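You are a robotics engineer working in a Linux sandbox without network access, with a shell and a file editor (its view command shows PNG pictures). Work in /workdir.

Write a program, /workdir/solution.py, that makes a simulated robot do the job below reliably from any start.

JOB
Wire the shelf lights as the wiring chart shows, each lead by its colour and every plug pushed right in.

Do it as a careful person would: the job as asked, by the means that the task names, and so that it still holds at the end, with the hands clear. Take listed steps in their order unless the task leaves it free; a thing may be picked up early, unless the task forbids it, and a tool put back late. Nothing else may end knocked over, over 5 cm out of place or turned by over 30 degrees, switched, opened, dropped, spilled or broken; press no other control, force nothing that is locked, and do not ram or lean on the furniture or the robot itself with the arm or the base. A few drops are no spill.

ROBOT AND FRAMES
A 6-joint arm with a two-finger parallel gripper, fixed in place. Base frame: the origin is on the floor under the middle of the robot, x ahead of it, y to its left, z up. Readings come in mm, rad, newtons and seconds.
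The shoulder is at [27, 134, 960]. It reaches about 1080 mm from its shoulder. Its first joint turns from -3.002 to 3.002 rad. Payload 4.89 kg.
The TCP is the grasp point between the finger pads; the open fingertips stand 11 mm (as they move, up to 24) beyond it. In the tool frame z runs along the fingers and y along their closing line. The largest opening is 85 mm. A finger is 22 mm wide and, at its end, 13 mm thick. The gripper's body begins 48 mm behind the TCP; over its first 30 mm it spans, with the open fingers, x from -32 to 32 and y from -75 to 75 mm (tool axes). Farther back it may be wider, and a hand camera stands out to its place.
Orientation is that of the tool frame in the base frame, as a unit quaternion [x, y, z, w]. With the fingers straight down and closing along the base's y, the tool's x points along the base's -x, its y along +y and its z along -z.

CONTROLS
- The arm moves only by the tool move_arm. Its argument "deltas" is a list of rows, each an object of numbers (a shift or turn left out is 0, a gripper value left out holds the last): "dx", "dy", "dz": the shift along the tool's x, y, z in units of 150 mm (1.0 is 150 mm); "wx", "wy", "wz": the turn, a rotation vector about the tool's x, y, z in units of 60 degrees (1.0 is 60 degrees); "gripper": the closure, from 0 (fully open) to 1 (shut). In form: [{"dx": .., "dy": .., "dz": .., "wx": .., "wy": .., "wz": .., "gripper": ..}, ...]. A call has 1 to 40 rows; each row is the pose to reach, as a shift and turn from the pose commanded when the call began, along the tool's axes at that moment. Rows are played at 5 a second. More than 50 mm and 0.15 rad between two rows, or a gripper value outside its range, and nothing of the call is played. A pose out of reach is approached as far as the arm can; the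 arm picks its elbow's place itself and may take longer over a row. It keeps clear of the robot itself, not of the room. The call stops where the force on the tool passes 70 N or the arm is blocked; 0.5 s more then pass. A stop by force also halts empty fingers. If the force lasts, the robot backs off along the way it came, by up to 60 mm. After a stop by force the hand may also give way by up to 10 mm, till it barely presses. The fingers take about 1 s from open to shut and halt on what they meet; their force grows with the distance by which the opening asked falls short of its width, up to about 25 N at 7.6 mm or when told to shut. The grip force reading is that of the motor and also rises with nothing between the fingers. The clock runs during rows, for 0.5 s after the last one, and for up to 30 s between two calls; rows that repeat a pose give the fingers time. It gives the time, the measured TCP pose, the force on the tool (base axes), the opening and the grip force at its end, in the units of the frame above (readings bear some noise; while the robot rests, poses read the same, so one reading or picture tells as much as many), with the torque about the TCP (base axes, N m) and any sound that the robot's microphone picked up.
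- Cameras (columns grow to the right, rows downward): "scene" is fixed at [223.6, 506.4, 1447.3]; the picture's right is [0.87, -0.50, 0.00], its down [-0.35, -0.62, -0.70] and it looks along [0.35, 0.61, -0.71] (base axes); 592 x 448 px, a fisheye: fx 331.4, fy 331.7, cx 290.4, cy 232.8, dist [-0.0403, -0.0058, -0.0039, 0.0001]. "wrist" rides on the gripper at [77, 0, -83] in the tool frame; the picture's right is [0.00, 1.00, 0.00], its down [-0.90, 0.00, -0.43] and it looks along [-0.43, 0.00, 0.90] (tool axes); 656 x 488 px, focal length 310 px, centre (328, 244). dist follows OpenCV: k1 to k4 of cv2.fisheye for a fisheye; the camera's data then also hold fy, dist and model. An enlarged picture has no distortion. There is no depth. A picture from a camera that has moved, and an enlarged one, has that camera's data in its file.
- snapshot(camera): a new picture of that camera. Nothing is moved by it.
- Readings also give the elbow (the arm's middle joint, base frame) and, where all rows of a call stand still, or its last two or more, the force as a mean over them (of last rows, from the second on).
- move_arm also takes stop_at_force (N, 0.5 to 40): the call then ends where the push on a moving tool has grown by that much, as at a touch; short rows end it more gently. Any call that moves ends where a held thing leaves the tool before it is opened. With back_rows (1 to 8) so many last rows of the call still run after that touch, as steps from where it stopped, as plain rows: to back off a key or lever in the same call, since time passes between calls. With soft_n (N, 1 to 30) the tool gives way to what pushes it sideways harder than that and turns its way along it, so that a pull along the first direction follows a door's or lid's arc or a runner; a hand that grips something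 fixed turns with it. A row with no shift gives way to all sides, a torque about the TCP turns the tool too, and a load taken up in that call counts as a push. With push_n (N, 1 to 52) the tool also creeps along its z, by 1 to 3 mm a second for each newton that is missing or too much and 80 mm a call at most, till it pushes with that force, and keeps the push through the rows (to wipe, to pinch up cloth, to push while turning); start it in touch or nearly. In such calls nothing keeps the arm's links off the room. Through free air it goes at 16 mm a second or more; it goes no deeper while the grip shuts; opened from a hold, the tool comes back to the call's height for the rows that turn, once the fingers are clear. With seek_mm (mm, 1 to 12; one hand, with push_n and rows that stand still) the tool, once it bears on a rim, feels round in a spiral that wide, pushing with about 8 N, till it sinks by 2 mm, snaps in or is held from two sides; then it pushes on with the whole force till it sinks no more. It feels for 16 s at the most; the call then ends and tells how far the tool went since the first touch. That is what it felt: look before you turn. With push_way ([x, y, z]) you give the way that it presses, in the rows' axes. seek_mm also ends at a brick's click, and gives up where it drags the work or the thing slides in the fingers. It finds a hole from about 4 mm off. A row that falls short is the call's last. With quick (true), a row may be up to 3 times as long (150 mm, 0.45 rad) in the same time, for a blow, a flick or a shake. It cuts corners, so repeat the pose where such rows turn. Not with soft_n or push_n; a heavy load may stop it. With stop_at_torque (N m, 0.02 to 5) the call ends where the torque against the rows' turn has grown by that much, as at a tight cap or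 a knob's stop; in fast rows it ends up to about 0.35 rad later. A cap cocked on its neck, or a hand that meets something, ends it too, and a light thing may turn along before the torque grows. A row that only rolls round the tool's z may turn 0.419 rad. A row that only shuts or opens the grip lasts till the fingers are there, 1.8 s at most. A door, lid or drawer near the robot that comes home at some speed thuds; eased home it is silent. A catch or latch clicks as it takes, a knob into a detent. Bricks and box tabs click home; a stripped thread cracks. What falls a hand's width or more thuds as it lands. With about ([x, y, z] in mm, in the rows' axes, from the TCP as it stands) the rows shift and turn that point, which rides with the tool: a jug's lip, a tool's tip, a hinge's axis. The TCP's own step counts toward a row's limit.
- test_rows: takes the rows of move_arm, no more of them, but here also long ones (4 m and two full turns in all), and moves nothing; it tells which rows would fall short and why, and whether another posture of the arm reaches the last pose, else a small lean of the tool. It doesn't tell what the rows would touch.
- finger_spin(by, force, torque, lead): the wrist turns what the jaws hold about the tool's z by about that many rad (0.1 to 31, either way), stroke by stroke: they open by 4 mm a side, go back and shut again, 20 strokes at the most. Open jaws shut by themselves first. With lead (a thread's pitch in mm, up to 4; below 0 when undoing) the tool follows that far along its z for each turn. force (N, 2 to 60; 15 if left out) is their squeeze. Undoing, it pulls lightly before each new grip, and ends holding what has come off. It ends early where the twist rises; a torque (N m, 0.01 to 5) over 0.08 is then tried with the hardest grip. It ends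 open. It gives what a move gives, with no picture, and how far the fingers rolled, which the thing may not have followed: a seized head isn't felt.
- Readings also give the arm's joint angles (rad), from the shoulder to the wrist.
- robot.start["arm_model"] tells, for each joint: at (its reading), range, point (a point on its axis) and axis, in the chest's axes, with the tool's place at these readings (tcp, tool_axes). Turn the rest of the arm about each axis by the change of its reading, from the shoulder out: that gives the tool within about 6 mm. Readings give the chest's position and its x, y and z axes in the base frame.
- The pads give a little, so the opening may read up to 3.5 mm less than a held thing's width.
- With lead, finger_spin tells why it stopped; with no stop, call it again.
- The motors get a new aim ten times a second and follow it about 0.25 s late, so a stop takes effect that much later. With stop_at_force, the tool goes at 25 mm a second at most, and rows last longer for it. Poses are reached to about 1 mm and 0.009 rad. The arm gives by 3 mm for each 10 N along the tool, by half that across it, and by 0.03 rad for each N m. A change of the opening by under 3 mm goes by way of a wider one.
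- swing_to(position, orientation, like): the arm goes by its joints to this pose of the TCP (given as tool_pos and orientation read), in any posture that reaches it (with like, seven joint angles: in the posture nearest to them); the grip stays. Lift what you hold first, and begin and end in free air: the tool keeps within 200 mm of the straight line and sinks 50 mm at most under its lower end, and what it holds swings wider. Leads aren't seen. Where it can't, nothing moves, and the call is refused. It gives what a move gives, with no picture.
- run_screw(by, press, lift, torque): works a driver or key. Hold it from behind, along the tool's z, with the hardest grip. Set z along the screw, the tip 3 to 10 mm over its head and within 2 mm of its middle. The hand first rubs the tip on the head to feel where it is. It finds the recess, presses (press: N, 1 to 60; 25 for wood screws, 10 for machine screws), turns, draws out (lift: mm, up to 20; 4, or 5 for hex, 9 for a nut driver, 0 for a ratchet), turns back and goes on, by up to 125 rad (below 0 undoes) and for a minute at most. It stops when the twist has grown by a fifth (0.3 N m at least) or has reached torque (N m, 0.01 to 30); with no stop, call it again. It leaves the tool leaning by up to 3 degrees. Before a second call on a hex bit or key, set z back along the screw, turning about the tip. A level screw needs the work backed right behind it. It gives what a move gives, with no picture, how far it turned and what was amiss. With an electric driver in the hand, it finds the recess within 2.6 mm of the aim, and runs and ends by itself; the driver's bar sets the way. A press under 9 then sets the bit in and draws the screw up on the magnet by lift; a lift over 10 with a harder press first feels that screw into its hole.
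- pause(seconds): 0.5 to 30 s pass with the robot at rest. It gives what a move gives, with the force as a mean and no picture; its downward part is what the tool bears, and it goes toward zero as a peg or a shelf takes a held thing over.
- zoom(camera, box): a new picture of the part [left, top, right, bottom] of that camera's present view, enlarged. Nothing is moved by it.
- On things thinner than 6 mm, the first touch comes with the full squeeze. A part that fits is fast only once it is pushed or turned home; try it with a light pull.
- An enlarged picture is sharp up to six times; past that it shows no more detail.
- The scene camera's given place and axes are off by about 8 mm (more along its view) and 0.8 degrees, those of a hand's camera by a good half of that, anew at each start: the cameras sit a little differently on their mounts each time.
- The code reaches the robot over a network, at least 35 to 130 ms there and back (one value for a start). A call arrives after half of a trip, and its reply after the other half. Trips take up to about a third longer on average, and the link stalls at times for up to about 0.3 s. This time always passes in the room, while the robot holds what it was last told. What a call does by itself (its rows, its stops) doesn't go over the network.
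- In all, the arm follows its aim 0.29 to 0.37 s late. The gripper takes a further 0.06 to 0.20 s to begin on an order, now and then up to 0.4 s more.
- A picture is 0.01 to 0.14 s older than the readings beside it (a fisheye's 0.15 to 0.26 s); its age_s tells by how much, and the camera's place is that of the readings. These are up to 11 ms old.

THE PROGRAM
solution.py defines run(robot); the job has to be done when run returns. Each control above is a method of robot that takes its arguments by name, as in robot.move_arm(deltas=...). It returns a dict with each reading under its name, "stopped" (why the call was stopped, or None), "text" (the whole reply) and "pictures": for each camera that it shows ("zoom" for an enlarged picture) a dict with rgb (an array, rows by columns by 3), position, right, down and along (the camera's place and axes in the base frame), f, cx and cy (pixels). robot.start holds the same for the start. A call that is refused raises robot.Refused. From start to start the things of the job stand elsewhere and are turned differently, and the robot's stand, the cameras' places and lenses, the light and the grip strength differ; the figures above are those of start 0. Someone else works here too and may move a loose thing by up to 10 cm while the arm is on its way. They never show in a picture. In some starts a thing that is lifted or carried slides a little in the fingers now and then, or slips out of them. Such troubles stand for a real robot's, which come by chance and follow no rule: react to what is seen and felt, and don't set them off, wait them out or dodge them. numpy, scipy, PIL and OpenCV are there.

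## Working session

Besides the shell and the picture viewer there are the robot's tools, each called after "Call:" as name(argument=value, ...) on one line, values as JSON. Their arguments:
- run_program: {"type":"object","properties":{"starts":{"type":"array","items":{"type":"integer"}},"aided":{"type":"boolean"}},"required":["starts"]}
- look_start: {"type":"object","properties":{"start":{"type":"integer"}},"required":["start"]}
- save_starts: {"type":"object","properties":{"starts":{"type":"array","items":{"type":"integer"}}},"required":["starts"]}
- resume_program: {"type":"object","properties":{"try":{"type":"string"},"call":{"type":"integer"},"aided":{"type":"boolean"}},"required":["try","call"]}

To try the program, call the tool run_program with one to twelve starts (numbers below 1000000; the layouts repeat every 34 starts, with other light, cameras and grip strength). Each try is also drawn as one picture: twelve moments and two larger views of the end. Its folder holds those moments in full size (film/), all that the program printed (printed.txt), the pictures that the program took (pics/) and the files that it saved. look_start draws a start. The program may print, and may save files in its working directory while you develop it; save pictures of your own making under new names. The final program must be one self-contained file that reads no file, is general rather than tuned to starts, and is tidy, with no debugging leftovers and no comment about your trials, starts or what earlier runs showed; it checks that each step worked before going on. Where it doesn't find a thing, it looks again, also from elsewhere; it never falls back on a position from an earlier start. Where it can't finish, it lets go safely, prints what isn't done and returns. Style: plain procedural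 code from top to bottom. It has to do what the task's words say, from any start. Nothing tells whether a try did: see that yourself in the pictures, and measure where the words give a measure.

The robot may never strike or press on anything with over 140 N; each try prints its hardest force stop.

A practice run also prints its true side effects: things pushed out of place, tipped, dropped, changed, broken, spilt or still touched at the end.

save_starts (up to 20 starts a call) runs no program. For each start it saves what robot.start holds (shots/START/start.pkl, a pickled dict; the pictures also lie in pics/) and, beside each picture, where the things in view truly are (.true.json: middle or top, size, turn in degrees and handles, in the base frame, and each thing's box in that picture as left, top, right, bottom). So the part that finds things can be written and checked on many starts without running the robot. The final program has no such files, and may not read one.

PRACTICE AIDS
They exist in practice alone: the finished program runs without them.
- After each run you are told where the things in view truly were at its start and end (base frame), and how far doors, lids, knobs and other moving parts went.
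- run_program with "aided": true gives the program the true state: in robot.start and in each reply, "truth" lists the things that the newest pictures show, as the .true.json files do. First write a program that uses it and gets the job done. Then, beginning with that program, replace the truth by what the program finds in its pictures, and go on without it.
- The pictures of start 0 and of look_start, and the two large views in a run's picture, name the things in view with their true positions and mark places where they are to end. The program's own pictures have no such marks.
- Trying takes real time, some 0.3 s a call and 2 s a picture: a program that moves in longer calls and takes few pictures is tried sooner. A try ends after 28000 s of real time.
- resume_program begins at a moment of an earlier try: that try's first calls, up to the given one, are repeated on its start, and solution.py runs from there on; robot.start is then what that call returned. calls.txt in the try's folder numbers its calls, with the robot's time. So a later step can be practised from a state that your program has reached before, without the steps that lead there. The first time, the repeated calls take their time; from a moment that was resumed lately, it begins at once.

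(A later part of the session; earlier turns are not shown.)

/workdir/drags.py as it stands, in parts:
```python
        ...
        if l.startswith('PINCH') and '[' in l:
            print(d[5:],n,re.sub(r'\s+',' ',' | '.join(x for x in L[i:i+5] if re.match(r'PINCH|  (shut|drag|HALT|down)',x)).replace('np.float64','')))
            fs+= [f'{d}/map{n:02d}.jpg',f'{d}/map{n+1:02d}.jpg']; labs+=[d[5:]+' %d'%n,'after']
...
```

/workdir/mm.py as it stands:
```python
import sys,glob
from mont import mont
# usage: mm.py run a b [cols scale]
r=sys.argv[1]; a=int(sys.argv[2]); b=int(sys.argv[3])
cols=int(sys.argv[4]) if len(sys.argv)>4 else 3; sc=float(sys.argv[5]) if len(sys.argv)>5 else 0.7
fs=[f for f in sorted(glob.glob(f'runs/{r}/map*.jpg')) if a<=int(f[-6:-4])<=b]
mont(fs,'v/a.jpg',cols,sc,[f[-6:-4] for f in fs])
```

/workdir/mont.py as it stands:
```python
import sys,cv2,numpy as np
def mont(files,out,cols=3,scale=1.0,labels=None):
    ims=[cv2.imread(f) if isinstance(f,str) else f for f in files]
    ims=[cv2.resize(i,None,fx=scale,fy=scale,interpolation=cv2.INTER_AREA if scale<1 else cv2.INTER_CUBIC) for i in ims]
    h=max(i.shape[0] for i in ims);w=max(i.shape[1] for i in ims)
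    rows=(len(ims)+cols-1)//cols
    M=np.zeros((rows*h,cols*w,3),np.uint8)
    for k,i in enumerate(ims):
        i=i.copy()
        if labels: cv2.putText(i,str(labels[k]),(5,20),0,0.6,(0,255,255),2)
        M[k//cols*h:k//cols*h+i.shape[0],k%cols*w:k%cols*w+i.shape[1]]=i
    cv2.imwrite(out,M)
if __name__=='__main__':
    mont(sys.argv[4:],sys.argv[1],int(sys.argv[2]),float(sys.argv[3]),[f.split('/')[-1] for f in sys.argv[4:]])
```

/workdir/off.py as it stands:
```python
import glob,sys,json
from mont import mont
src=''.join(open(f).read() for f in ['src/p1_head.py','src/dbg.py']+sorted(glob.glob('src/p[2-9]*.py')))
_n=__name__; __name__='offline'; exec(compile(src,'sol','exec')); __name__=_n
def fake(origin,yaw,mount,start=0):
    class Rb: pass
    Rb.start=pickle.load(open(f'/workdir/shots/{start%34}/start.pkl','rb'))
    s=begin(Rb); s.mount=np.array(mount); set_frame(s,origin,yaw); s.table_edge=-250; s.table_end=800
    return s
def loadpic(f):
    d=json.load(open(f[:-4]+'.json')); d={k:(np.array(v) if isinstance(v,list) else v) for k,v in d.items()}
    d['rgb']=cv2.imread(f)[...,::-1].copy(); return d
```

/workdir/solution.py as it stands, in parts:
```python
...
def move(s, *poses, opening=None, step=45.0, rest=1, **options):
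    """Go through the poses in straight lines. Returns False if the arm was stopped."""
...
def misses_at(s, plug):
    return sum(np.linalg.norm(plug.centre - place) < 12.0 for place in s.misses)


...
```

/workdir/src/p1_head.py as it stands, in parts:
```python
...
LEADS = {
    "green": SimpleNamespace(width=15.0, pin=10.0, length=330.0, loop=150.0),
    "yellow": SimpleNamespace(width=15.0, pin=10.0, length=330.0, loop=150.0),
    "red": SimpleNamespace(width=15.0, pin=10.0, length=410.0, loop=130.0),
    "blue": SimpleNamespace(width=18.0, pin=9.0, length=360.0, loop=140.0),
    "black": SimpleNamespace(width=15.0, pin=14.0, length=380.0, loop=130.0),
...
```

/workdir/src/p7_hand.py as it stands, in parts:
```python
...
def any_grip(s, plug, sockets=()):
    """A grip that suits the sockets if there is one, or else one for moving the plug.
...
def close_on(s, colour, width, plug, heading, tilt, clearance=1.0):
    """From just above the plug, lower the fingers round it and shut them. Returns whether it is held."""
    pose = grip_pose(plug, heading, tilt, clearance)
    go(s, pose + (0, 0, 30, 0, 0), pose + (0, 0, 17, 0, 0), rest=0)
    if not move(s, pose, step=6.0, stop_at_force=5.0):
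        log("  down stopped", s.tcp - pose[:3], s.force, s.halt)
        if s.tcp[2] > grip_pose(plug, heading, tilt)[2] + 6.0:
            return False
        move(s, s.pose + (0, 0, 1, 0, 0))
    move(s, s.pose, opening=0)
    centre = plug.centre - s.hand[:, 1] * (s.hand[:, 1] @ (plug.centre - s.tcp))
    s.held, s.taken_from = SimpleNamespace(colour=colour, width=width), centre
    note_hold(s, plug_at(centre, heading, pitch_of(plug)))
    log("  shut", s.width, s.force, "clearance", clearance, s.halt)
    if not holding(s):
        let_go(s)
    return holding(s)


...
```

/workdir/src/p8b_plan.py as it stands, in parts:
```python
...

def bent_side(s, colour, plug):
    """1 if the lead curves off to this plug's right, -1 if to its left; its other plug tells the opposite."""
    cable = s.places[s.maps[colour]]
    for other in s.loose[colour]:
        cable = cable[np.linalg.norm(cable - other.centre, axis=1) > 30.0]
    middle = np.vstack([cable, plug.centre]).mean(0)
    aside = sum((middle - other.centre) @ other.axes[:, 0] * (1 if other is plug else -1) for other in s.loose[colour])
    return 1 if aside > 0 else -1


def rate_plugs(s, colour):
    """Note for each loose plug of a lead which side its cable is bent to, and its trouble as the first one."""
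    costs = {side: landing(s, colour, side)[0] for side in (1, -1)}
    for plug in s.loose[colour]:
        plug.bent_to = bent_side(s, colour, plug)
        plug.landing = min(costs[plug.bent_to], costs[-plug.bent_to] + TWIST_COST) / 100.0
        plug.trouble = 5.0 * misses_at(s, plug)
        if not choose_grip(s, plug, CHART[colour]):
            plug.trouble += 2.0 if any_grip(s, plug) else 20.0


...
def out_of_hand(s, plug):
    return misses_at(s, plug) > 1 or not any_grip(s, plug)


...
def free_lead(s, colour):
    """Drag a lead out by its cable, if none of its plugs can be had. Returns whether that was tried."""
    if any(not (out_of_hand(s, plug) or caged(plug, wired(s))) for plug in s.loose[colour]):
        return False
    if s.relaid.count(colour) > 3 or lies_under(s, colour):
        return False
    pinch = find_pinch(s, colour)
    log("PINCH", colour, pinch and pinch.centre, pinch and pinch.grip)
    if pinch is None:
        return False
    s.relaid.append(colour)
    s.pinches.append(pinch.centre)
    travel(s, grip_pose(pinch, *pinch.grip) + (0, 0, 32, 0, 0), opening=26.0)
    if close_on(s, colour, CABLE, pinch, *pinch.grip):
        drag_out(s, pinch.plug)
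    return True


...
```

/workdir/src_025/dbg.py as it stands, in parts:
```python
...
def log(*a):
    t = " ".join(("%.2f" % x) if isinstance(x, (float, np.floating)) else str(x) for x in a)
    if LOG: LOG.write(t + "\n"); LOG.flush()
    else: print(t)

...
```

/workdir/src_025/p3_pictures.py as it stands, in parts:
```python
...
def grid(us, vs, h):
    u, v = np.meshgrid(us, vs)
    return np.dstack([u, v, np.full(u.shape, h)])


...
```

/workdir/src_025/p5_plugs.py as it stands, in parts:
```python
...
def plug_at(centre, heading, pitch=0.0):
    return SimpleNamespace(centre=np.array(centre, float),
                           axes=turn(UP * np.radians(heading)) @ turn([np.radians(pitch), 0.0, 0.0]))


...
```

View /workdir/v/a.jpg

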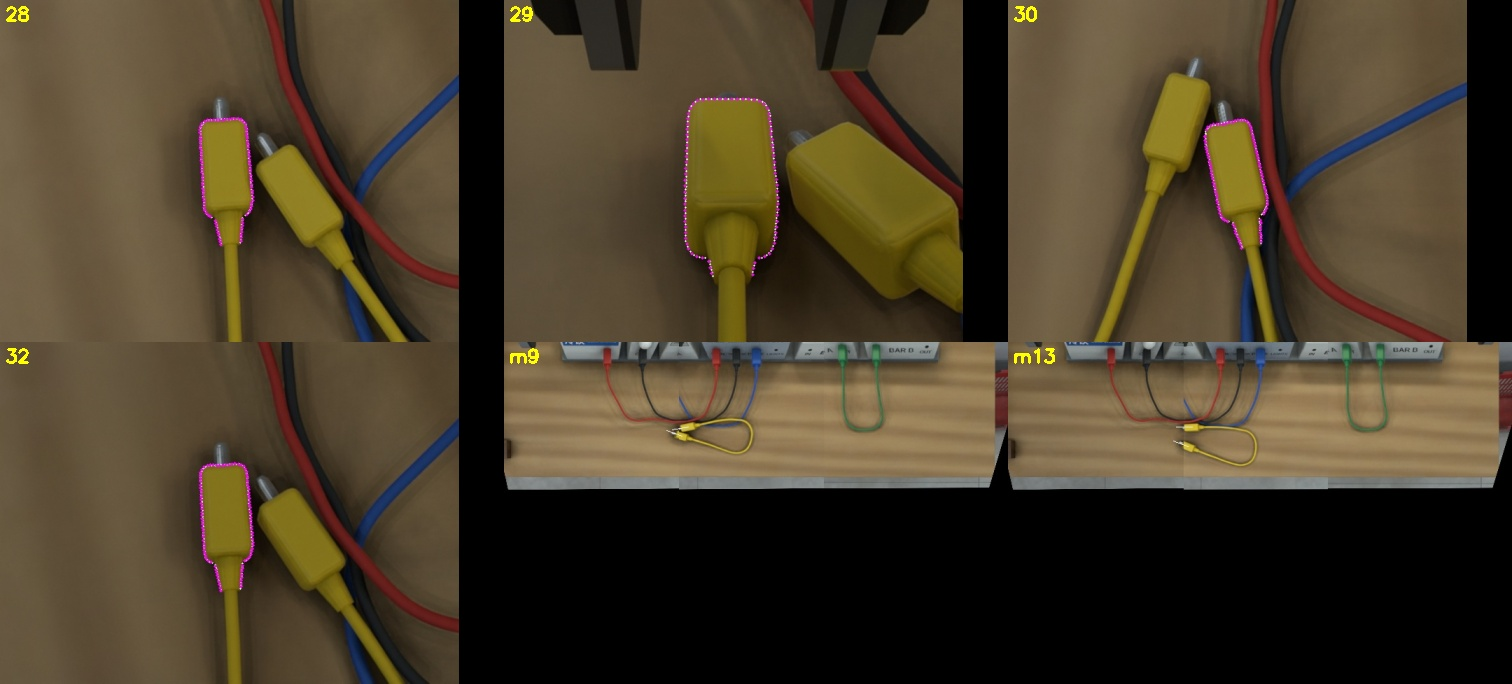

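```bash
cd /workdir && grep -E "^(ORDER|FIRST|STAGE|SECOND|PINCH|SURVEY)|loose (yellow|red)|on top|MISS|put down" runs/028_start747/log.txt | sed -e 's/np.float64//g; s/  */ /g' | cut -c1-130 | sed -n 26,75p; python mm.py 028_start747 5 13 3 0.7
python - <<'EOF'
from off import *
import re,ast
def hemmed(p,o,w=15):
    body=o.centre+grid([-7.0,0.0,7.0],np.arange(-20.0,16.0,5.0),0.0).reshape(-1,3)@o.axes.T
    x,y,_=((body-p.centre)@p.axes).T
    return np.any((np.abs(x)<w/2+18)&(y>-16)&(y<11))
n=0
for f in sorted(glob.glob('runs/0[12]*/log.txt')):
    L=open(f).read().split('\n'); loose={}
    for i,l in enumerate(L):
        m=re.match(r'  loose (\w+) (\[.*\])$',l)
        if m:
            try: loose[m[1]]=[plug_at((*c,8.3),h) for c,h,*_ in ast.literal_eval(m[2])]
            except Exception: loose[m[1]]=[]
        m=re.match(r'(FIRST|SECOND|STAGE) (\w+) \[\s*(\S+)\s+(\S+)',l)
        if m and loose.get(m[2]):
            c=np.array([float(m[3]),float(m[4]),8.3]); n+=1
            p=min(loose[m[2]],key=lambda p:np.linalg.norm(p.centre-c))
            hs=[k for k,ps in loose.items() for o in ps if o is not p and hemmed(p,o)]
            if hs:
                res=[x.split()[0]+(' '+x.split()[1] if 'shut' in x else '') for x in L[i+1:i+7] if re.match(r'  (shut|MISS|down)',x)]
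                print(f[5:-8],m[1],m[2],c[:2].round(),hs,res)
print(n)
EOF
```

```text
 loose yellow [([76.0, -141.0], 20, 0.91), ([152.0, -123.0], 20, 0.97)]
SURVEY 5 fits so far 13
SECOND black [ 274.4 -174.29 8.3 ] driver SENSOR 288.00
 on top {('yellow', 'black')}
 loose red [([351.0, -52.0], 40, 0.97), ([222.0, -149.0], 40, 0.98)]
 loose yellow [([110.0, -130.0], 0, 0.89), ([151.0, -122.0], 20, 0.9)]
SURVEY 6 fits so far 16
PINCH yellow [ 167.91 -180.15 8.3 ] ((18.98485389009694), (0.0))
 on top {('black', 'yellow'), ('yellow', 'black')}
 loose red [([349.0, -53.0], 40, 0.96), ([222.0, -148.0], 40, 0.98)]
 loose yellow [([159.0, -160.0], 10, 0.99), ([110.0, -133.0], 0, 0.87)]
SURVEY 7 fits so far 16
ORDER blue ['red', 'yellow'] 8.00 361.80
FIRST blue [-76.53 -70.68 8.3 ]
 on top {('blue', 'yellow'), ('yellow', 'black'), ('blue', 'black'), ('blue', 'red')}
 loose red [([351.0, -52.0], 40, 0.96), ([222.0, -148.0], 40, 0.98)]
 loose yellow [([111.0, -133.0], -10, 0.88), ([165.0, -148.0], 10, 0.83)]
SURVEY 8 fits so far 19
SECOND blue [ 332.2 -162.45 8.3 ] driver PRICE 454.60
 on top {('yellow', 'black'), ('blue', 'red'), ('blue', 'black')}
 loose red [([351.0, -52.0], 40, 0.96), ([222.0, -148.0], 40, 0.89)]
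 loose yellow [([166.0, -149.0], 0, 0.93), ([111.0, -133.0], -10, 0.88)]
SURVEY 9 fits so far 22
PINCH yellow [ 168.64 -208.97 8.3 ] ((2.819196666995532), (0.0))
 on top {('black', 'yellow'), ('blue', 'red'), ('blue', 'black')}
 loose red [([349.0, -52.0], 40, 0.95), ([221.0, -148.0], 40, 0.88)]
 loose yellow [([167.0, -168.0], 0, 0.99), ([111.0, -133.0], -10, 0.88)]
SURVEY 10 fits so far 22
ORDER red ['yellow'] 8.08 521.30
FIRST red [349.26 -52.45 8.3 ]
 on top {('black', 'yellow'), ('yellow', 'black'), ('red', 'blue'), ('blue', 'black'), ('red', 'black'), ('red', 'yellow')}
 loose red [([49.0, -179.0], 40, 1.0)]
 loose yellow [([167.0, -168.0], 0, 0.99), ([111.0, -133.0], -10, 0.87)]
SURVEY 11 fits so far 25
SECOND red [ 48.87 -178.82 8.3 ] sign IN 612.90
 on top {('red', 'blue'), ('red', 'yellow')}
 loose red []
 loose yellow [([110.0, -132.0], -10, 0.86), ([156.0, -151.0], 0, 0.89)]
SURVEY 12 fits so far 28
PINCH yellow [ 100.26 -192.4 8.3 ] ((-15.023538305164198), (0.0))
 on top {('red', 'blue')}
 loose red []
 loose yellow [([115.0, -172.0], -20, 0.86), ([156.0, -151.0], 10, 0.88)]
SURVEY 13 fits so far 28
ORDER yellow [] 4.09 681.80
FIRST yellow [ 115.32 -171.72 8.3 ]
 on top {('red', 'blue')}
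 loose red []
 loose yellow [([479.0, -186.0], -80, 0.99)]
SURVEY 14 fits so far 31
012_start17 SECOND yellow [ 452. -141.] ['green'] ['MISS']
012_start17 SECOND yellow [ 452. -133.] ['green'] ['MISS']
012_start17 SECOND yellow [ 451. -133.] ['green'] ['shut 14.80']
012_start17 SECOND yellow [ 450. -131.] ['green'] ['shut 15.00']
012_start4 FIRST black [ 306. -164.] ['green'] ['shut 14.60']
012_start4 FIRST black [ 311. -164.] ['green'] ['shut 14.70']
012_start4 FIRST black [ 311. -164.] ['green'] ['shut 15.00']
012_start4 FIRST black [ 311. -166.] ['green'] ['shut 15.20']
013_start27 FIRST black [ 156. -208.] ['red'] ['shut 14.60']
013_start27 SECOND blue [ 279. -187.] ['yellow'] ['MISS']
013_start27 SECOND blue [ 279. -187.] ['yellow'] ['MISS']
013_start27 SECOND blue [ 280. -187.] ['yellow'] ['shut 18.10']
013_start27 SECOND blue [ 180. -196.] ['red'] ['shut 17.90']
013_start4 SECOND red [ 167. -211.] ['blue'] ['shut 15.00']
013_start6 SECOND blue [ 345. -115.] ['yellow'] ['shut 18.00']
014_start10 SECOND black [ 303. -176.] ['yellow'] ['shut 14.80']
014_start13 SECOND yellow [ 286. -131.] ['red'] ['shut 15.10']
014_start14 SECOND blue [ 282. -160.] ['yellow'] ['MISS']
014_start14 SECOND blue [ 282. -160.] ['yellow'] ['MISS']
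014_start14 SECOND blue [ 282. -160.] ['yellow'] ['shut 18.00']
014_start17 SECOND black [ 372. -179.] ['green'] ['down', 'MISS']
014_start17 SECOND black [ 372. -179.] ['green'] ['down', 'MISS']
014_start17 SECOND black [ 370. -180.] ['green'] ['shut 15.00']
014_start17 SECOND black [ 288. -172.] ['yellow'] ['shut 15.40']
014_start17 FIRST green [ 367. -145.] ['green'] ['MISS']
014_start17 FIRST green [ 352. -126.] ['green'] ['MISS']
014_start17 FIRST green [ 367. -145.] ['green'] ['MISS']
014_start17 FIRST green [ 352. -126.] ['green'] ['MISS']
014_start17 FIRST green [ 367. -145.] ['green'] ['down', 'MISS']
014_start17 FIRST green [ 349. -125.] ['green'] ['down', 'MISS']
014_start17 FIRST green [ 365. -143.] ['green'] ['down', 'MISS']
014_start17 FIRST green [ 350. -126.] ['green'] ['down', 'MISS']
014_start17 FIRST green [ 366. -143.] ['green'] ['down', 'MISS']
014_start17 FIRST green [ 349. -123.] ['green'] ['down', 'MISS']
014_start17 FIRST green [ 373. -144.] ['green'] ['down', 'MISS']
014_start17 FIRST green [ 350. -121.] ['green'] ['down', 'MISS']
014_start2 SECOND black [ 284. -185.] ['yellow'] ['shut 15.00']
014_start22 SECOND black [ 284. -162.] ['yellow'] ['shut 14.90']
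014_start3 SECOND yellow [ 219. -190.] ['red'] ['down', 'MISS']
014_start3 SECOND yellow [ 220. -192.] ['red'] ['MISS']
014_start3 SECOND yellow [ 219. -193.] ['red'] ['shut 14.70']
014_start5 FIRST yellow [ 194. -110.] ['yellow'] ['down', 'MISS']
014_start5 FIRST yellow [ 179. -109.] ['yellow'] ['down', 'MISS']
014_start5 FIRST yellow [197. -94.] ['yellow'] ['down', 'MISS']
014_start5 FIRST yellow [196. -94.] ['yellow'] ['down', 'MISS']
014_start5 FIRST yellow [ 177. -109.] ['yellow'] ['down', 'MISS']
014_start5 FIRST yellow [ 173. -110.] ['yellow'] ['down', 'MISS']
014_start5 FIRST yellow [ 195. -103.] ['yellow'] ['down', 'MISS']
014_start5 FIRST yellow [ 173. -106.] ['yellow'] ['down', 'MISS']
014_start5 FIRST yellow [ 192. -102.] ['yellow'] ['down', 'MISS']
014_start5 FIRST yellow [ 171. -103.] ['yellow'] ['down', 'MISS']
014_start5 FIRST yellow [ 192. -104.] ['yellow'] ['down', 'MISS']
014_start5 FIRST yellow [ 171. -103.] ['yellow'] ['down', 'MISS']
014_start5 FIRST yellow [168. -99.] ['yellow'] ['down', 'shut 15.30']
014_start7 SECOND black [ 288. -174.] ['yellow'] ['shut 15.10']
014_start8 SECOND red [ 249. -134.] ['yellow'] ['shut 15.10']
014_start8 SECOND black [ 289. -167.] ['yellow'] ['shut 15.30']
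014_start9 SECOND blue [ 183. -172.] ['yellow'] ['shut 17.90']
017_start16 SECOND blue [ 293. -188.] ['yellow'] ['shut 17.70']
017_start18 SECOND blue [ 292. -184.] ['yellow'] ['shut 17.90']
017_start20 SECOND yellow [ 492. -118.] ['green'] ['shut 15.40']
017_start24 SECOND blue [ 290. -193.] ['yellow'] ['shut 18.00']
017_start25 SECOND blue [ 292. -188.] ['yellow'] ['shut 17.90']
017_start26 FIRST blue [ 447. -170.] ['yellow'] ['shut 17.90']
018_start67 FIRST yellow [ 207. -164.] ['red'] ['down', 'MISS']
025_start239 FIRST yellow [ 193. -151.] ['yellow'] ['down', 'MISS']
025_start239 FIRST yellow [ 193. -149.] ['yellow'] ['down', 'shut 15.20']
028_start715 FIRST yellow [ 162. -161.] ['yellow'] ['down', 'MISS']
028_start715 FIRST yellow [ 177. -142.] ['yellow'] ['down', 'MISS']
028_start715 FIRST yellow [ 160. -160.] ['yellow'] ['down', 'MISS']
028_start749 FIRST yellow [ 161. -160.] ['yellow'] ['down', 'MISS']
028_start749 FIRST yellow [ 176. -141.] ['yellow'] ['down', 'MISS']
028_start749 FIRST yellow [ 160. -159.] ['yellow'] ['down', 'MISS']
028_start817 FIRST yellow [ 160. -161.] ['yellow'] ['down', 'MISS']
028_start817 FIRST yellow [ 179. -143.] ['yellow'] ['down', 'MISS']
028_start817 FIRST yellow [ 160. -162.] ['yellow'] ['down', 'MISS']
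1206
```

View /workdir/v/a.jpg

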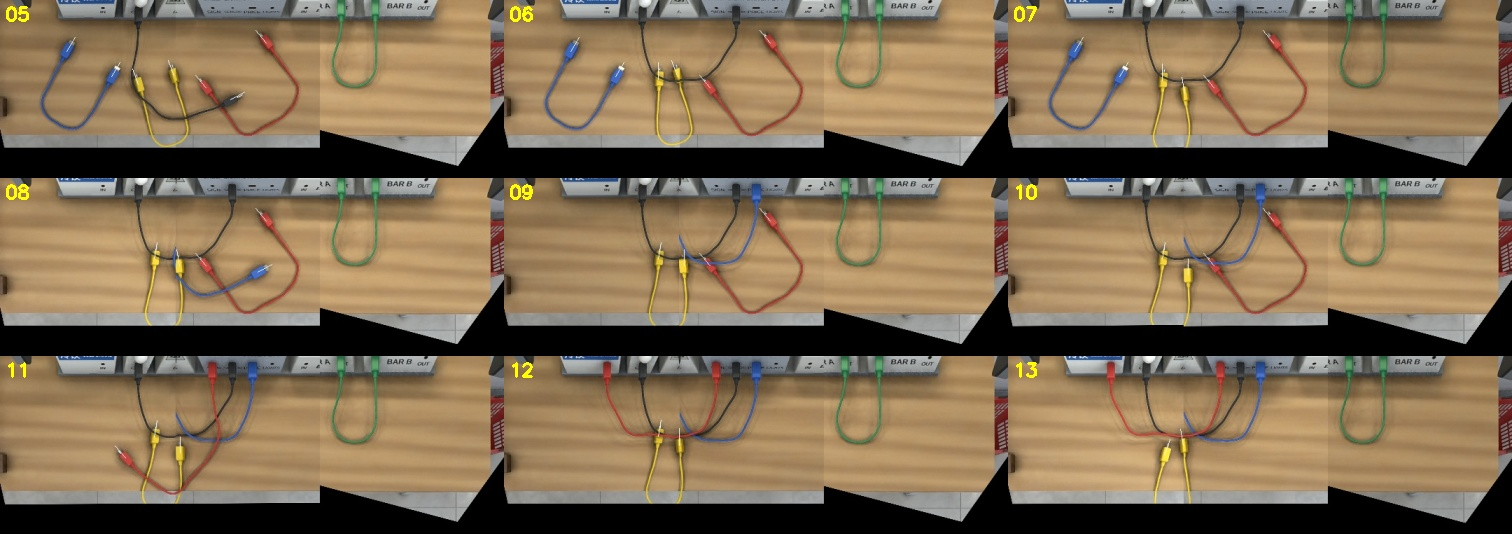

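```bash
cd /workdir && python - <<'EOF'
from off import *
import re,ast
def depth(p,o,w=15):
    body=o.centre+grid([-6.0,0.0,6.0],np.arange(-14.0,15.0,4.0),0.0).reshape(-1,3)@o.axes.T
    x,y,_=((body-p.centre)@p.axes).T
    return np.min([w/2+19-np.abs(x),y+16,11-y],axis=0).max()
R=[]
for f in sorted(glob.glob('runs/0[12]*/log.txt')):
    L=open(f).read().split('\n'); loose={}
    for i,l in enumerate(L):
        m=re.match(r'  loose (\w+) (\[.*\])$',l)
        if m:
            try: loose[m[1]]=[plug_at((*c,8.3),h) for c,h,*_ in ast.literal_eval(m[2])]
            except Exception: loose[m[1]]=[]
        m=re.match(r'(FIRST|SECOND|STAGE) (\w+) \[\s*(\S+)\s+(\S+)',l)
        if m and loose.get(m[2]):
            c=np.array([float(m[3]),float(m[4]),8.3])
            p=min(loose[m[2]],key=lambda p:np.linalg.norm(p.centre-c))
            d=max([(depth(p,o,LEADS[m[2]].width),k) for k,ps in loose.items() for o in ps if o is not p] or [(-99,'')])
            res=[]
            for x in L[i+1:i+9]:
                if x.startswith('SURVEY') or 'loose' in x: break
                if re.match(r'  (shut|MISS|down)',x): res.append(x.split()[0])
            if d[0]>-3 or 'down' in res: R.append((round(d[0],1),f[5:-8],m[1],m[2],d[1],' '.join(res)))
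from collections import Counter
for r in sorted(R):
    if r[1] not in ('014_start5','014_start17'): print(*r)
EOF
```

```text
-129.8 026_start621 SECOND red green down shut
-127.5 027_start682 FIRST red red down shut
-99 026_start613 FIRST yellow  down shut
-98.7 022_start187 SECOND red green down shut
-78.1 026_start621 SECOND yellow red down shut
-52.2 013_start17 SECOND yellow red down
-12.7 018_start69 STAGE green red down shut
-2.7 018_start67 SECOND yellow red shut
-2.6 020_start103 SECOND blue red shut
-2.5 017_start16 FIRST black green shut
-2.5 025_start443 FIRST yellow yellow shut
-2.4 014_start2 SECOND blue red MISS
-2.1 012_start4 FIRST black green shut
-2.1 025_start511 FIRST yellow yellow shut
-2.0 013_start22 SECOND red yellow shut
-2.0 014_start7 SECOND red green shut
-2.0 028_start783 FIRST yellow yellow shut
-1.9 022_start273 SECOND black red shut
-1.9 024_start273 SECOND black red shut
-1.8 017_start20 FIRST green yellow shut
-1.8 027_start687 SECOND red yellow shut
-1.6 014_start8 SECOND black yellow shut
-1.1 028_start817 FIRST yellow yellow shut
-0.6 013_start6 FIRST black black shut
0.7 014_start3 SECOND yellow red shut
1.2 013_start4 SECOND red blue shut
1.5 014_start3 SECOND yellow red MISS
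1.6 014_start22 SECOND black yellow shut
1.8 017_start26 FIRST blue yellow shut
1.9 012_start4 FIRST black green shut
2.6 012_start4 FIRST black green shut
2.6 012_start4 FIRST black green shut
2.6 014_start3 SECOND yellow red down MISS
3.5 025_start239 FIRST yellow yellow down shut
3.9 012_start4 FIRST black green shut
4.2 013_start27 SECOND blue yellow shut
5.1 013_start27 SECOND blue yellow MISS
5.1 013_start27 SECOND blue yellow MISS
5.3 028_start817 FIRST yellow yellow down MISS
6.2 014_start8 SECOND red yellow shut
6.3 028_start715 FIRST yellow yellow down MISS
6.3 028_start749 FIRST yellow yellow down MISS
7.9 014_start10 SECOND black yellow shut
8.0 013_start6 SECOND blue yellow shut
9.5 012_start17 SECOND yellow green shut
9.6 017_start24 SECOND blue yellow shut
11.8 028_start715 FIRST yellow yellow down MISS
12.0 025_start239 FIRST yellow yellow down MISS
12.1 012_start17 SECOND yellow green MISS
12.1 017_start20 SECOND yellow green shut
12.4 012_start17 SECOND yellow green shut
12.4 014_start9 SECOND blue yellow shut
12.4 017_start18 SECOND blue yellow shut
12.4 028_start715 FIRST yellow yellow down MISS
12.6 014_start13 SECOND yellow red shut
12.6 014_start7 SECOND black yellow shut
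12.6 028_start817 FIRST yellow yellow down MISS
12.7 012_start17 SECOND yellow green MISS
12.8 028_start749 FIRST yellow yellow down MISS
12.9 028_start749 FIRST yellow yellow down MISS
13.0 017_start25 SECOND blue yellow shut
13.1 014_start2 SECOND black yellow shut
13.2 013_start27 SECOND blue red shut
13.2 014_start14 SECOND blue yellow MISS
13.2 014_start14 SECOND blue yellow MISS
13.2 014_start14 SECOND blue yellow shut
13.4 028_start817 FIRST yellow yellow down MISS
13.5 017_start16 SECOND blue yellow shut
13.5 018_start67 FIRST yellow red down MISS
```

```bash
cd /workdir && python - <<'EOF'
def sub(p, old, new):
    t=open(p).read()
    assert t.count(old)==1, (p, old, t.count(old))
    open(p,'w').write(t.replace(old,new))
p='src/p8b_plan.py'
sub(p,'''def bent_side(''','''def hemmed_in(s, plug):
    """Whether another loose plug lies where a finger would come down."""
    body = grid([-6.0, 0.0, 6.0], np.arange(-14.0, 15.0, 4.0), 0.0).reshape(-1, 3)
    for other in sum(s.loose.values(), []):
        aside, along, _ = ((other.centre + body @ other.axes.T - plug.centre) @ plug.axes).T
        if other is not plug and np.any((np.abs(aside) < 23.0) & (along > -12.5) & (along < 7.5)):
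            return True
    return False


def bent_side(''')
sub(p,"plug.trouble = 5.0 * misses_at(s, plug)\n","plug.trouble = 5.0 * misses_at(s, plug) + 20.0 * hemmed_in(s, plug)\n")
sub(p,"return misses_at(s, plug) > 1 or not any_grip(s, plug)","return misses_at(s, plug) > 1 or hemmed_in(s, plug) or not any_grip(s, plug)")
sub(p,"s.relaid.count(colour) > 3","s.relaid.count(colour) > 5")
sub('src/p7_hand.py',"if not move(s, pose, step=6.0, stop_at_force=5.0):","if not move(s, pose, step=2.5, stop_at_force=4.0):")
EOF
sh build.sh t2.py && python -m py_compile solution.py; grep -n "def out_of_hand" -A3 solution.py
```

```text
1222:def out_of_hand(s, plug):
1223-    return misses_at(s, plug) > 1 or hemmed_in(s, plug) or not any_grip(s, plug)
1224-
1225-
```

Call:
run_program(starts=[851,885,919,953,849,883,827,843])

```text
start 851: the program ran to its end; ended at 752 s after 319 calls; force stops 0; side effects: none; picture: runs/029_start851/film.png
truly, at the start (base frame, mm): red lead middle [352.0, 492.0, 746.0]; red plug middle [377.0, 524.0, 748.0], turned -82.0 degrees; red plug middle [447.0, 598.0, 747.0], turned -19.0 degrees; black lead middle [761.0, 530.0, 743.0]; black plug middle [670.0, 609.0, 747.0], turned 16.0 degrees; black plug middle [797.0, 645.0, 747.0], turned 16.0 degrees; blue lead middle [2.0, 522.0, 743.0]; yellow lead middle [233.0, 459.0, 744.0]; yellow plug middle [154.0, 527.0, 747.0], turned 32.0 degrees; yellow plug middle [205.0, 533.0, 748.0], turned 53.0 degrees; green lead middle [439.0, 551.0, 743.0]; green plug middle [428.0, 649.0, 747.0], turned -17.0 degrees; green plug middle [505.0, 625.0, 747.0], turned -17.0 degrees
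truly, at the end (base frame, mm): red lead middle [207.0, 595.0, 764.0]; red plug middle [85.0, 683.0, 784.0], turned 0.0 degrees; red plug middle [328.0, 683.0, 784.0], turned 0.0 degrees; black lead middle [261.0, 598.0, 762.0]; black plug middle [153.0, 685.0, 784.0], turned 0.0 degrees; black plug middle [366.0, 685.0, 784.0], turned 0.0 degrees; blue lead middle [321.0, 597.0, 760.0]; blue plug middle [240.0, 682.0, 784.0], turned 0.0 degrees; blue plug middle [404.0, 682.0, 784.0], turned 0.0 degrees; yellow lead middle [474.0, 596.0, 763.0]; yellow plug middle [442.0, 683.0, 784.0], turned 0.0 degrees; yellow plug middle [507.0, 683.0, 784.0], turned 0.0 degrees; green lead middle [636.0, 596.0, 763.0]; green plug middle [603.0, 683.0, 784.0], turned 0.0 degrees; green plug middle [667.0, 683.0, 784.0], turned 0.0 degrees; wiring chart middle [390.0, 947.0, 953.0], turned 0.0 degrees
All five leads are wired as the chart shows, and every plug is right in.
11 [] 0 ['yellow']

start 885: the program ran to its end; ended at 732 s after 307 calls; force stops 0; side effects: none; picture: runs/029_start885/film.png
truly, at the start (base frame, mm): red lead middle [352.0, 492.0, 746.0]; red plug middle [377.0, 524.0, 748.0], turned -82.0 degrees; red plug middle [447.0, 598.0, 747.0], turned -19.0 degrees; black lead middle [761.0, 530.0, 743.0]; black plug middle [670.0, 609.0, 747.0], turned 16.0 degrees; black plug middle [797.0, 645.0, 747.0], turned 16.0 degrees; blue lead middle [2.0, 522.0, 743.0]; blue plug middle [-3.0, 632.0, 747.0], turned -27.0 degrees; blue plug middle [94.0, 582.0, 747.0], turned -27.0 degrees; yellow lead middle [233.0, 459.0, 744.0]; yellow plug middle [154.0, 527.0, 747.0], turned 32.0 degrees; yellow plug middle [205.0, 533.0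, 748.0], turned 53.0 degrees; green lead middle [439.0, 551.0, 743.0]; green plug middle [428.0, 649.0, 747.0], turned -17.0 degrees; green plug middle [505.0, 625.0, 747.0], turned -17.0 degrees
truly, at the end (base frame, mm): red lead middle [207.0, 594.0, 765.0]; red plug middle [85.0, 683.0, 784.0], turned 0.0 degrees; red plug middle [328.0, 683.0, 784.0], turned 0.0 degrees; black lead middle [261.0, 598.0, 763.0]; black plug middle [153.0, 685.0, 784.0], turned 0.0 degrees; black plug middle [366.0, 685.0, 784.0], turned 0.0 degrees; blue lead middle [322.0, 597.0, 760.0]; blue plug middle [240.0, 682.0, 784.0], turned 0.0 degrees; blue plug middle [404.0, 682.0, 784.0], turned 0.0 degrees; yellow lead middle [474.0, 596.0, 763.0]; yellow plug middle [442.0, 683.0, 784.0], turned 0.0 degrees; yellow plug middle [507.0, 683.0, 784.0], turned 0.0 degrees; green lead middle [636.0, 596.0, 763.0]; green plug middle [603.0, 683.0, 784.0], turned 0.0 degrees; green plug middle [667.0, 683.0, 784.0], turned 0.0 degrees; wiring chart middle [390.0, 947.0, 953.0], turned 0.0 degrees
All five leads are wired as the chart shows, and every plug is right in.
10 [] 0 []

start 919: the program ran to its end; ended at 764 s after 318 calls; force stops 0; side effects: none; picture: runs/029_start919/film.png
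truly, at the start (base frame, mm): red lead middle [352.0, 492.0, 746.0]; red plug middle [377.0, 524.0, 748.0], turned -82.0 degrees; red plug middle [447.0, 598.0, 747.0], turned -19.0 degrees; black lead middle [761.0, 530.0, 743.0]; black plug middle [670.0, 609.0, 747.0], turned 16.0 degrees; black plug middle [797.0, 645.0, 747.0], turned 16.0 degrees; blue lead middle [2.0, 522.0, 743.0]; blue plug middle [94.0, 582.0, 747.0], turned -27.0 degrees; yellow lead middle [233.0, 459.0, 744.0]; yellow plug middle [154.0, 527.0, 747.0], turned 32.0 degrees; yellow plug middle [205.0, 533.0, 748.0], turned 53.0 degrees; green lead middle [439.0, 551.0, 743.0]; green plug middle [428.0, 649.0, 747.0], turned -17.0 degrees; green plug middle [505.0, 625.0, 747.0], turned -17.0 degrees; wiring chart middle [390.0, 947.0, 953.0], turned 0.0 degrees
truly, at the end (base frame, mm): red lead middle [209.0, 595.0, 764.0]; red plug middle [85.0, 683.0, 783.0], turned 0.0 degrees; red plug middle [328.0, 683.0, 784.0], turned 0.0 degrees; black lead middle [260.0, 598.0, 762.0]; black plug middle [153.0, 685.0, 784.0], turned 0.0 degrees; black plug middle [366.0, 685.0, 784.0], turned 0.0 degrees; blue lead middle [322.0, 597.0, 760.0]; blue plug middle [240.0, 682.0, 784.0], turned 0.0 degrees; blue plug middle [404.0, 682.0, 784.0], turned 0.0 degrees; yellow lead middle [474.0, 595.0, 762.0]; yellow plug middle [442.0, 683.0, 784.0], turned 0.0 degrees; yellow plug middle [507.0, 683.0, 784.0], turned 0.0 degrees; green lead middle [636.0, 596.0, 762.0]; green plug middle [603.0, 683.0, 784.0], turned 0.0 degrees; green plug middle [667.0, 683.0, 784.0], turned 0.0 degrees; wiring chart middle [390.0, 947.0, 953.0], turned 0.0 degrees
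All five leads are wired as the chart shows, and every plug is right in.
11 [] 0 ['yellow']

start 953: the program ran to its end; ended at 730 s after 319 calls; force stops 0; side effects: none; picture: runs/029_start953/film.png
truly, at the start (base frame, mm): red lead middle [352.0, 492.0, 746.0]; red plug middle [377.0, 524.0, 748.0], turned -82.0 degrees; red plug middle [446.0, 598.0, 747.0], turned -19.0 degrees; black lead middle [761.0, 530.0, 743.0]; black plug middle [670.0, 609.0, 747.0], turned 16.0 degrees; black plug middle [797.0, 645.0, 747.0], turned 16.0 degrees; blue lead middle [1.0, 522.0, 743.0]; blue plug middle [-3.0, 632.0, 747.0], turned -27.0 degrees; blue plug middle [94.0, 582.0, 747.0], turned -27.0 degrees; yellow lead middle [233.0, 459.0, 744.0]; yellow plug middle [154.0, 527.0, 747.0], turned 32.0 degrees; yellow plug middle [204.0, 533.0, 748.0], turned 53.0 degrees; green lead middle [439.0, 551.0, 743.0]; green plug middle [428.0, 649.0, 747.0], turned -17.0 degrees
truly, at the end (base frame, mm): red lead middle [207.0, 595.0, 765.0]; red plug middle [85.0, 683.0, 784.0], turned 0.0 degrees; red plug middle [328.0, 683.0, 784.0], turned 0.0 degrees; black lead middle [261.0, 598.0, 763.0]; black plug middle [153.0, 685.0, 784.0], turned 0.0 degrees; black plug middle [366.0, 685.0, 784.0], turned 0.0 degrees; blue lead middle [322.0, 597.0, 760.0]; blue plug middle [240.0, 682.0, 784.0], turned 0.0 degrees; blue plug middle [404.0, 682.0, 784.0], turned 0.0 degrees; yellow lead middle [474.0, 596.0, 763.0]; yellow plug middle [442.0, 683.0, 784.0], turned 0.0 degrees; yellow plug middle [507.0, 683.0, 784.0], turned 0.0 degrees; green lead middle [636.0, 596.0, 763.0]; green plug middle [603.0, 683.0, 784.0], turned 0.0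 degrees; green plug middle [667.0, 683.0, 784.0], turned 0.0 degrees; wiring chart middle [390.0, 947.0, 953.0], turned 0.0 degrees
All five leads are wired as the chart shows, and every plug is right in.
11 [] 0 ['yellow']

start 849: the program ran to its end; ended at 800 s after 353 calls; force stops 0; side effects: none; picture: runs/029_start849/film.png
truly, at the start (base frame, mm): red lead middle [532.0, 515.0, 743.0]; red plug middle [407.0, 550.0, 747.0], turned 37.0 degrees; red plug middle [536.0, 645.0, 747.0], turned 37.0 degrees; black lead middle [717.0, 489.0, 743.0]; black plug middle [622.0, 564.0, 747.0], turned 19.0 degrees; black plug middle [747.0, 606.0, 747.0], turned 19.0 degrees; blue lead middle [110.0, 517.0, 743.0]; blue plug middle [109.0, 627.0, 747.0], turned -29.0 degrees; blue plug middle [205.0, 573.0, 747.0], turned -29.0 degrees; yellow lead middle [323.0, 477.0, 743.0]; yellow plug middle [260.0, 554.0, 747.0], turned 16.0 degrees; yellow plug middle [337.0, 576.0, 747.0], turned 16.0 degrees; green lead middle [655.0, 561.0, 746.0]; green plug middle [623.0, 650.0, 747.0], turned -1.0 degrees; green plug middle [703.0, 648.0, 747.0], turned -1.0 degrees
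truly, at the end (base frame, mm): red lead middle [308.0, 596.0, 762.0]; red plug middle [185.0, 683.0, 784.0], turned 0.0 degrees; red plug middle [428.0, 683.0, 784.0], turned 0.0 degrees; black lead middle [358.0, 600.0, 759.0]; black plug middle [253.0, 685.0, 784.0], turned 0.0 degrees; black plug middle [466.0, 685.0, 784.0], turned 0.0 degrees; blue lead middle [422.0, 596.0, 761.0]; blue plug middle [340.0, 682.0, 784.0], turned 0.0 degrees; blue plug middle [504.0, 682.0, 784.0], turned 0.0 degrees; yellow lead middle [574.0, 596.0, 763.0]; yellow plug middle [542.0, 683.0, 784.0], turned 0.0 degrees; yellow plug middle [607.0, 683.0, 784.0], turned 0.0 degrees; green lead middle [729.0, 599.0, 762.0]; green plug middle [703.0, 683.0, 784.0], turned 0.0 degrees; green plug middle [767.0, 683.0, 784.0], turned 0.0 degrees; wiring chart middle [504.0, 939.0, 953.0], turned 1.0 degrees
All five leads are wired as the chart shows, and every plug is right in.
13 [] 1 ['yellow', 'yellow']

start 883: the program ran to its end; ended at 840 s after 380 calls; force stops 0; side effects: none; picture: runs/029_start883/film.png
truly, at the start (base frame, mm): red lead middle [532.0, 515.0, 743.0]; red plug middle [407.0, 550.0, 747.0], turned 37.0 degrees; red plug middle [536.0, 645.0, 747.0], turned 37.0 degrees; black lead middle [717.0, 489.0, 743.0]; black plug middle [622.0, 564.0, 747.0], turned 19.0 degrees; black plug middle [747.0, 606.0, 747.0], turned 19.0 degrees; blue lead middle [110.0, 517.0, 743.0]; blue plug middle [109.0, 627.0, 747.0], turned -29.0 degrees; blue plug middle [205.0, 573.0, 747.0], turned -29.0 degrees; yellow lead middle [323.0, 477.0, 743.0]; yellow plug middle [260.0, 554.0, 747.0], turned 16.0 degrees; yellow plug middle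 [337.0, 576.0, 747.0], turned 16.0 degrees; green lead middle [655.0, 561.0, 746.0]; green plug middle [623.0, 650.0, 747.0], turned -1.0 degrees; green plug middle [703.0, 648.0, 747.0], turned -1.0 degrees; bottle cap middle [-88.0, 590.0, 910.0], turned -105.0 degrees
truly, at the end (base frame, mm): red lead middle [309.0, 596.0, 759.0]; red plug middle [185.0, 683.0, 784.0], turned 0.0 degrees; red plug middle [428.0, 683.0, 784.0], turned 0.0 degrees; black lead middle [356.0, 599.0, 759.0]; black plug middle [253.0, 685.0, 784.0], turned 0.0 degrees; black plug middle [466.0, 684.0, 784.0], turned -1.0 degrees; blue lead middle [422.0, 596.0, 760.0]; blue plug middle [340.0, 682.0, 784.0], turned 0.0 degrees; blue plug middle [504.0, 682.0, 783.0], turned 0.0 degrees; yellow lead middle [575.0, 596.0, 763.0]; yellow plug middle [542.0, 683.0, 784.0], turned 0.0 degrees; yellow plug middle [607.0, 683.0, 784.0], turned 0.0 degrees; green lead middle [727.0, 599.0, 762.0]; green plug middle [703.0, 683.0, 784.0], turned 0.0 degrees; green plug middle [767.0, 683.0, 784.0], turned 0.0 degrees; wiring chart middle [504.0, 939.0, 953.0], turned 1.0 degrees
All five leads are wired as the chart shows, and every plug is right in.
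14 [] 2 ['yellow', 'yellow']

start 827: the program ran to its end; ended at 756 s after 323 calls; force stops 0; side effects: none; picture: runs/029_start827/film.png
truly, at the start (base frame, mm): red lead middle [649.0, 250.0, 743.0]; red plug middle [648.0, 380.0, 747.0], turned -38.0 degrees; red plug middle [775.0, 282.0, 747.0], turned -38.0 degrees; black lead middle [878.0, -25.0, 743.0]; black plug middle [995.0, 5.0, 747.0], turned -42.0 degrees; blue lead middle [384.0, 515.0, 743.0]; blue plug middle [435.0, 613.0, 747.0], turned -58.0 degrees; blue plug middle [494.0, 520.0, 747.0], turned -58.0 degrees; yellow lead middle [489.0, 341.0, 743.0]; yellow plug middle [496.0, 439.0, 747.0], turned -28.0 degrees; yellow plug middle [567.0, 402.0, 747.0], turned -28.0 degrees; green lead middle [752.0, 104.0, 743.0]; green plug middle [765.0, 202.0, 747.0], turned -31.0 degrees; bottle cap middle [284.0, 692.0, 910.0], turned -150.0 degrees; bottle cap middle [351.0, 759.0, 933.0], turned -65.0 degrees; pomelo tea bottle middle [284.0, 692.0, 827.0], turned -150.0 degrees
truly, at the end (base frame, mm): red lead middle [568.0, 419.0, 759.0]; red plug middle [543.0, 564.0, 784.0], turned -45.0 degrees; red plug middle [715.0, 392.0, 784.0], turned -45.0 degrees; black lead middle [606.0, 379.0, 764.0]; black plug middle [592.0, 518.0, 783.0], turned -45.0 degrees; black plug middle [743.0, 367.0, 784.0], turned -45.0 degrees; blue lead middle [650.0, 335.0, 761.0]; blue plug middle [652.0, 454.0, 784.0], turned -45.0 degrees; blue plug middle [768.0, 339.0, 784.0], turned -45.0 degrees; yellow lead middle [756.0, 229.0, 763.0]; yellow plug middle [795.0, 312.0, 784.0], turned -45.0 degrees; yellow plug middle [841.0, 266.0, 784.0], turned -45.0 degrees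; green lead middle [871.0, 113.0, 762.0]; green plug middle [909.0, 198.0, 784.0], turned -45.0 degrees; green plug middle [954.0, 153.0, 784.0], turned -45.0 degrees; wiring chart middle [941.0, 528.0, 953.0], turned -44.0 degrees
All five leads are wired as the chart shows, and every plug is right in.
11 [] 0 []

start 843: the program ran to its end; ended at 704 s after 309 calls; force stops 0; side effects: none; picture: runs/029_start843/film.png
truly, at the start (base frame, mm): red lead middle [428.0, 497.0, 743.0]; red plug middle [340.0, 592.0, 747.0], turned 5.0 degrees; red plug middle [500.0, 605.0, 747.0], turned 5.0 degrees; black lead middle [795.0, 442.0, 743.0]; black plug middle [690.0, 501.0, 747.0], turned 27.0 degrees; blue lead middle [140.0, 483.0, 743.0]; blue plug middle [57.0, 555.0, 747.0], turned 19.0 degrees; blue plug middle [161.0, 592.0, 747.0], turned 19.0 degrees; yellow lead middle [340.0, 427.0, 744.0]; yellow plug middle [283.0, 508.0, 747.0], turned 12.0 degrees; yellow plug middle [361.0, 525.0, 748.0], turned 12.0 degrees; green lead middle [450.0, 398.0, 741.0]; green plug middle [460.0, 496.0, 748.0], turned -30.0 degrees; green plug middle [529.0, 456.0, 747.0], turned -30.0 degrees; bottle cap middle [-138.0, 635.0, 933.0], turned -20.0 degrees; bottle cap middle [-138.0, 540.0, 910.0], turned -105.0 degrees
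truly, at the end (base frame, mm): red lead middle [255.0, 549.0, 758.0]; red plug middle [135.0, 633.0, 784.0], turned 0.0 degrees; red plug middle [378.0, 633.0, 784.0], turned 0.0 degrees; black lead middle [311.0, 549.0, 760.0]; black plug middle [203.0, 635.0, 784.0], turned 0.0 degrees; black plug middle [416.0, 635.0, 784.0], turned 0.0 degrees; blue lead middle [372.0, 546.0, 761.0]; blue plug middle [290.0, 632.0, 784.0], turned 0.0 degrees; blue plug middle [454.0, 632.0, 784.0], turned 0.0 degrees; yellow lead middle [523.0, 546.0, 763.0]; yellow plug middle [492.0, 633.0, 784.0], turned 0.0 degrees; yellow plug middle [557.0, 633.0, 784.0], turned 0.0 degrees; green lead middle [686.0, 546.0, 763.0]; green plug middle [653.0, 633.0, 784.0], turned 0.0 degrees; green plug middle [717.0, 633.0, 784.0], turned 0.0 degrees; wiring chart middle [425.0, 889.0, 953.0], turned -1.0 degrees
All five leads are wired as the chart shows, and every plug is right in.
10 [] 0 []
```

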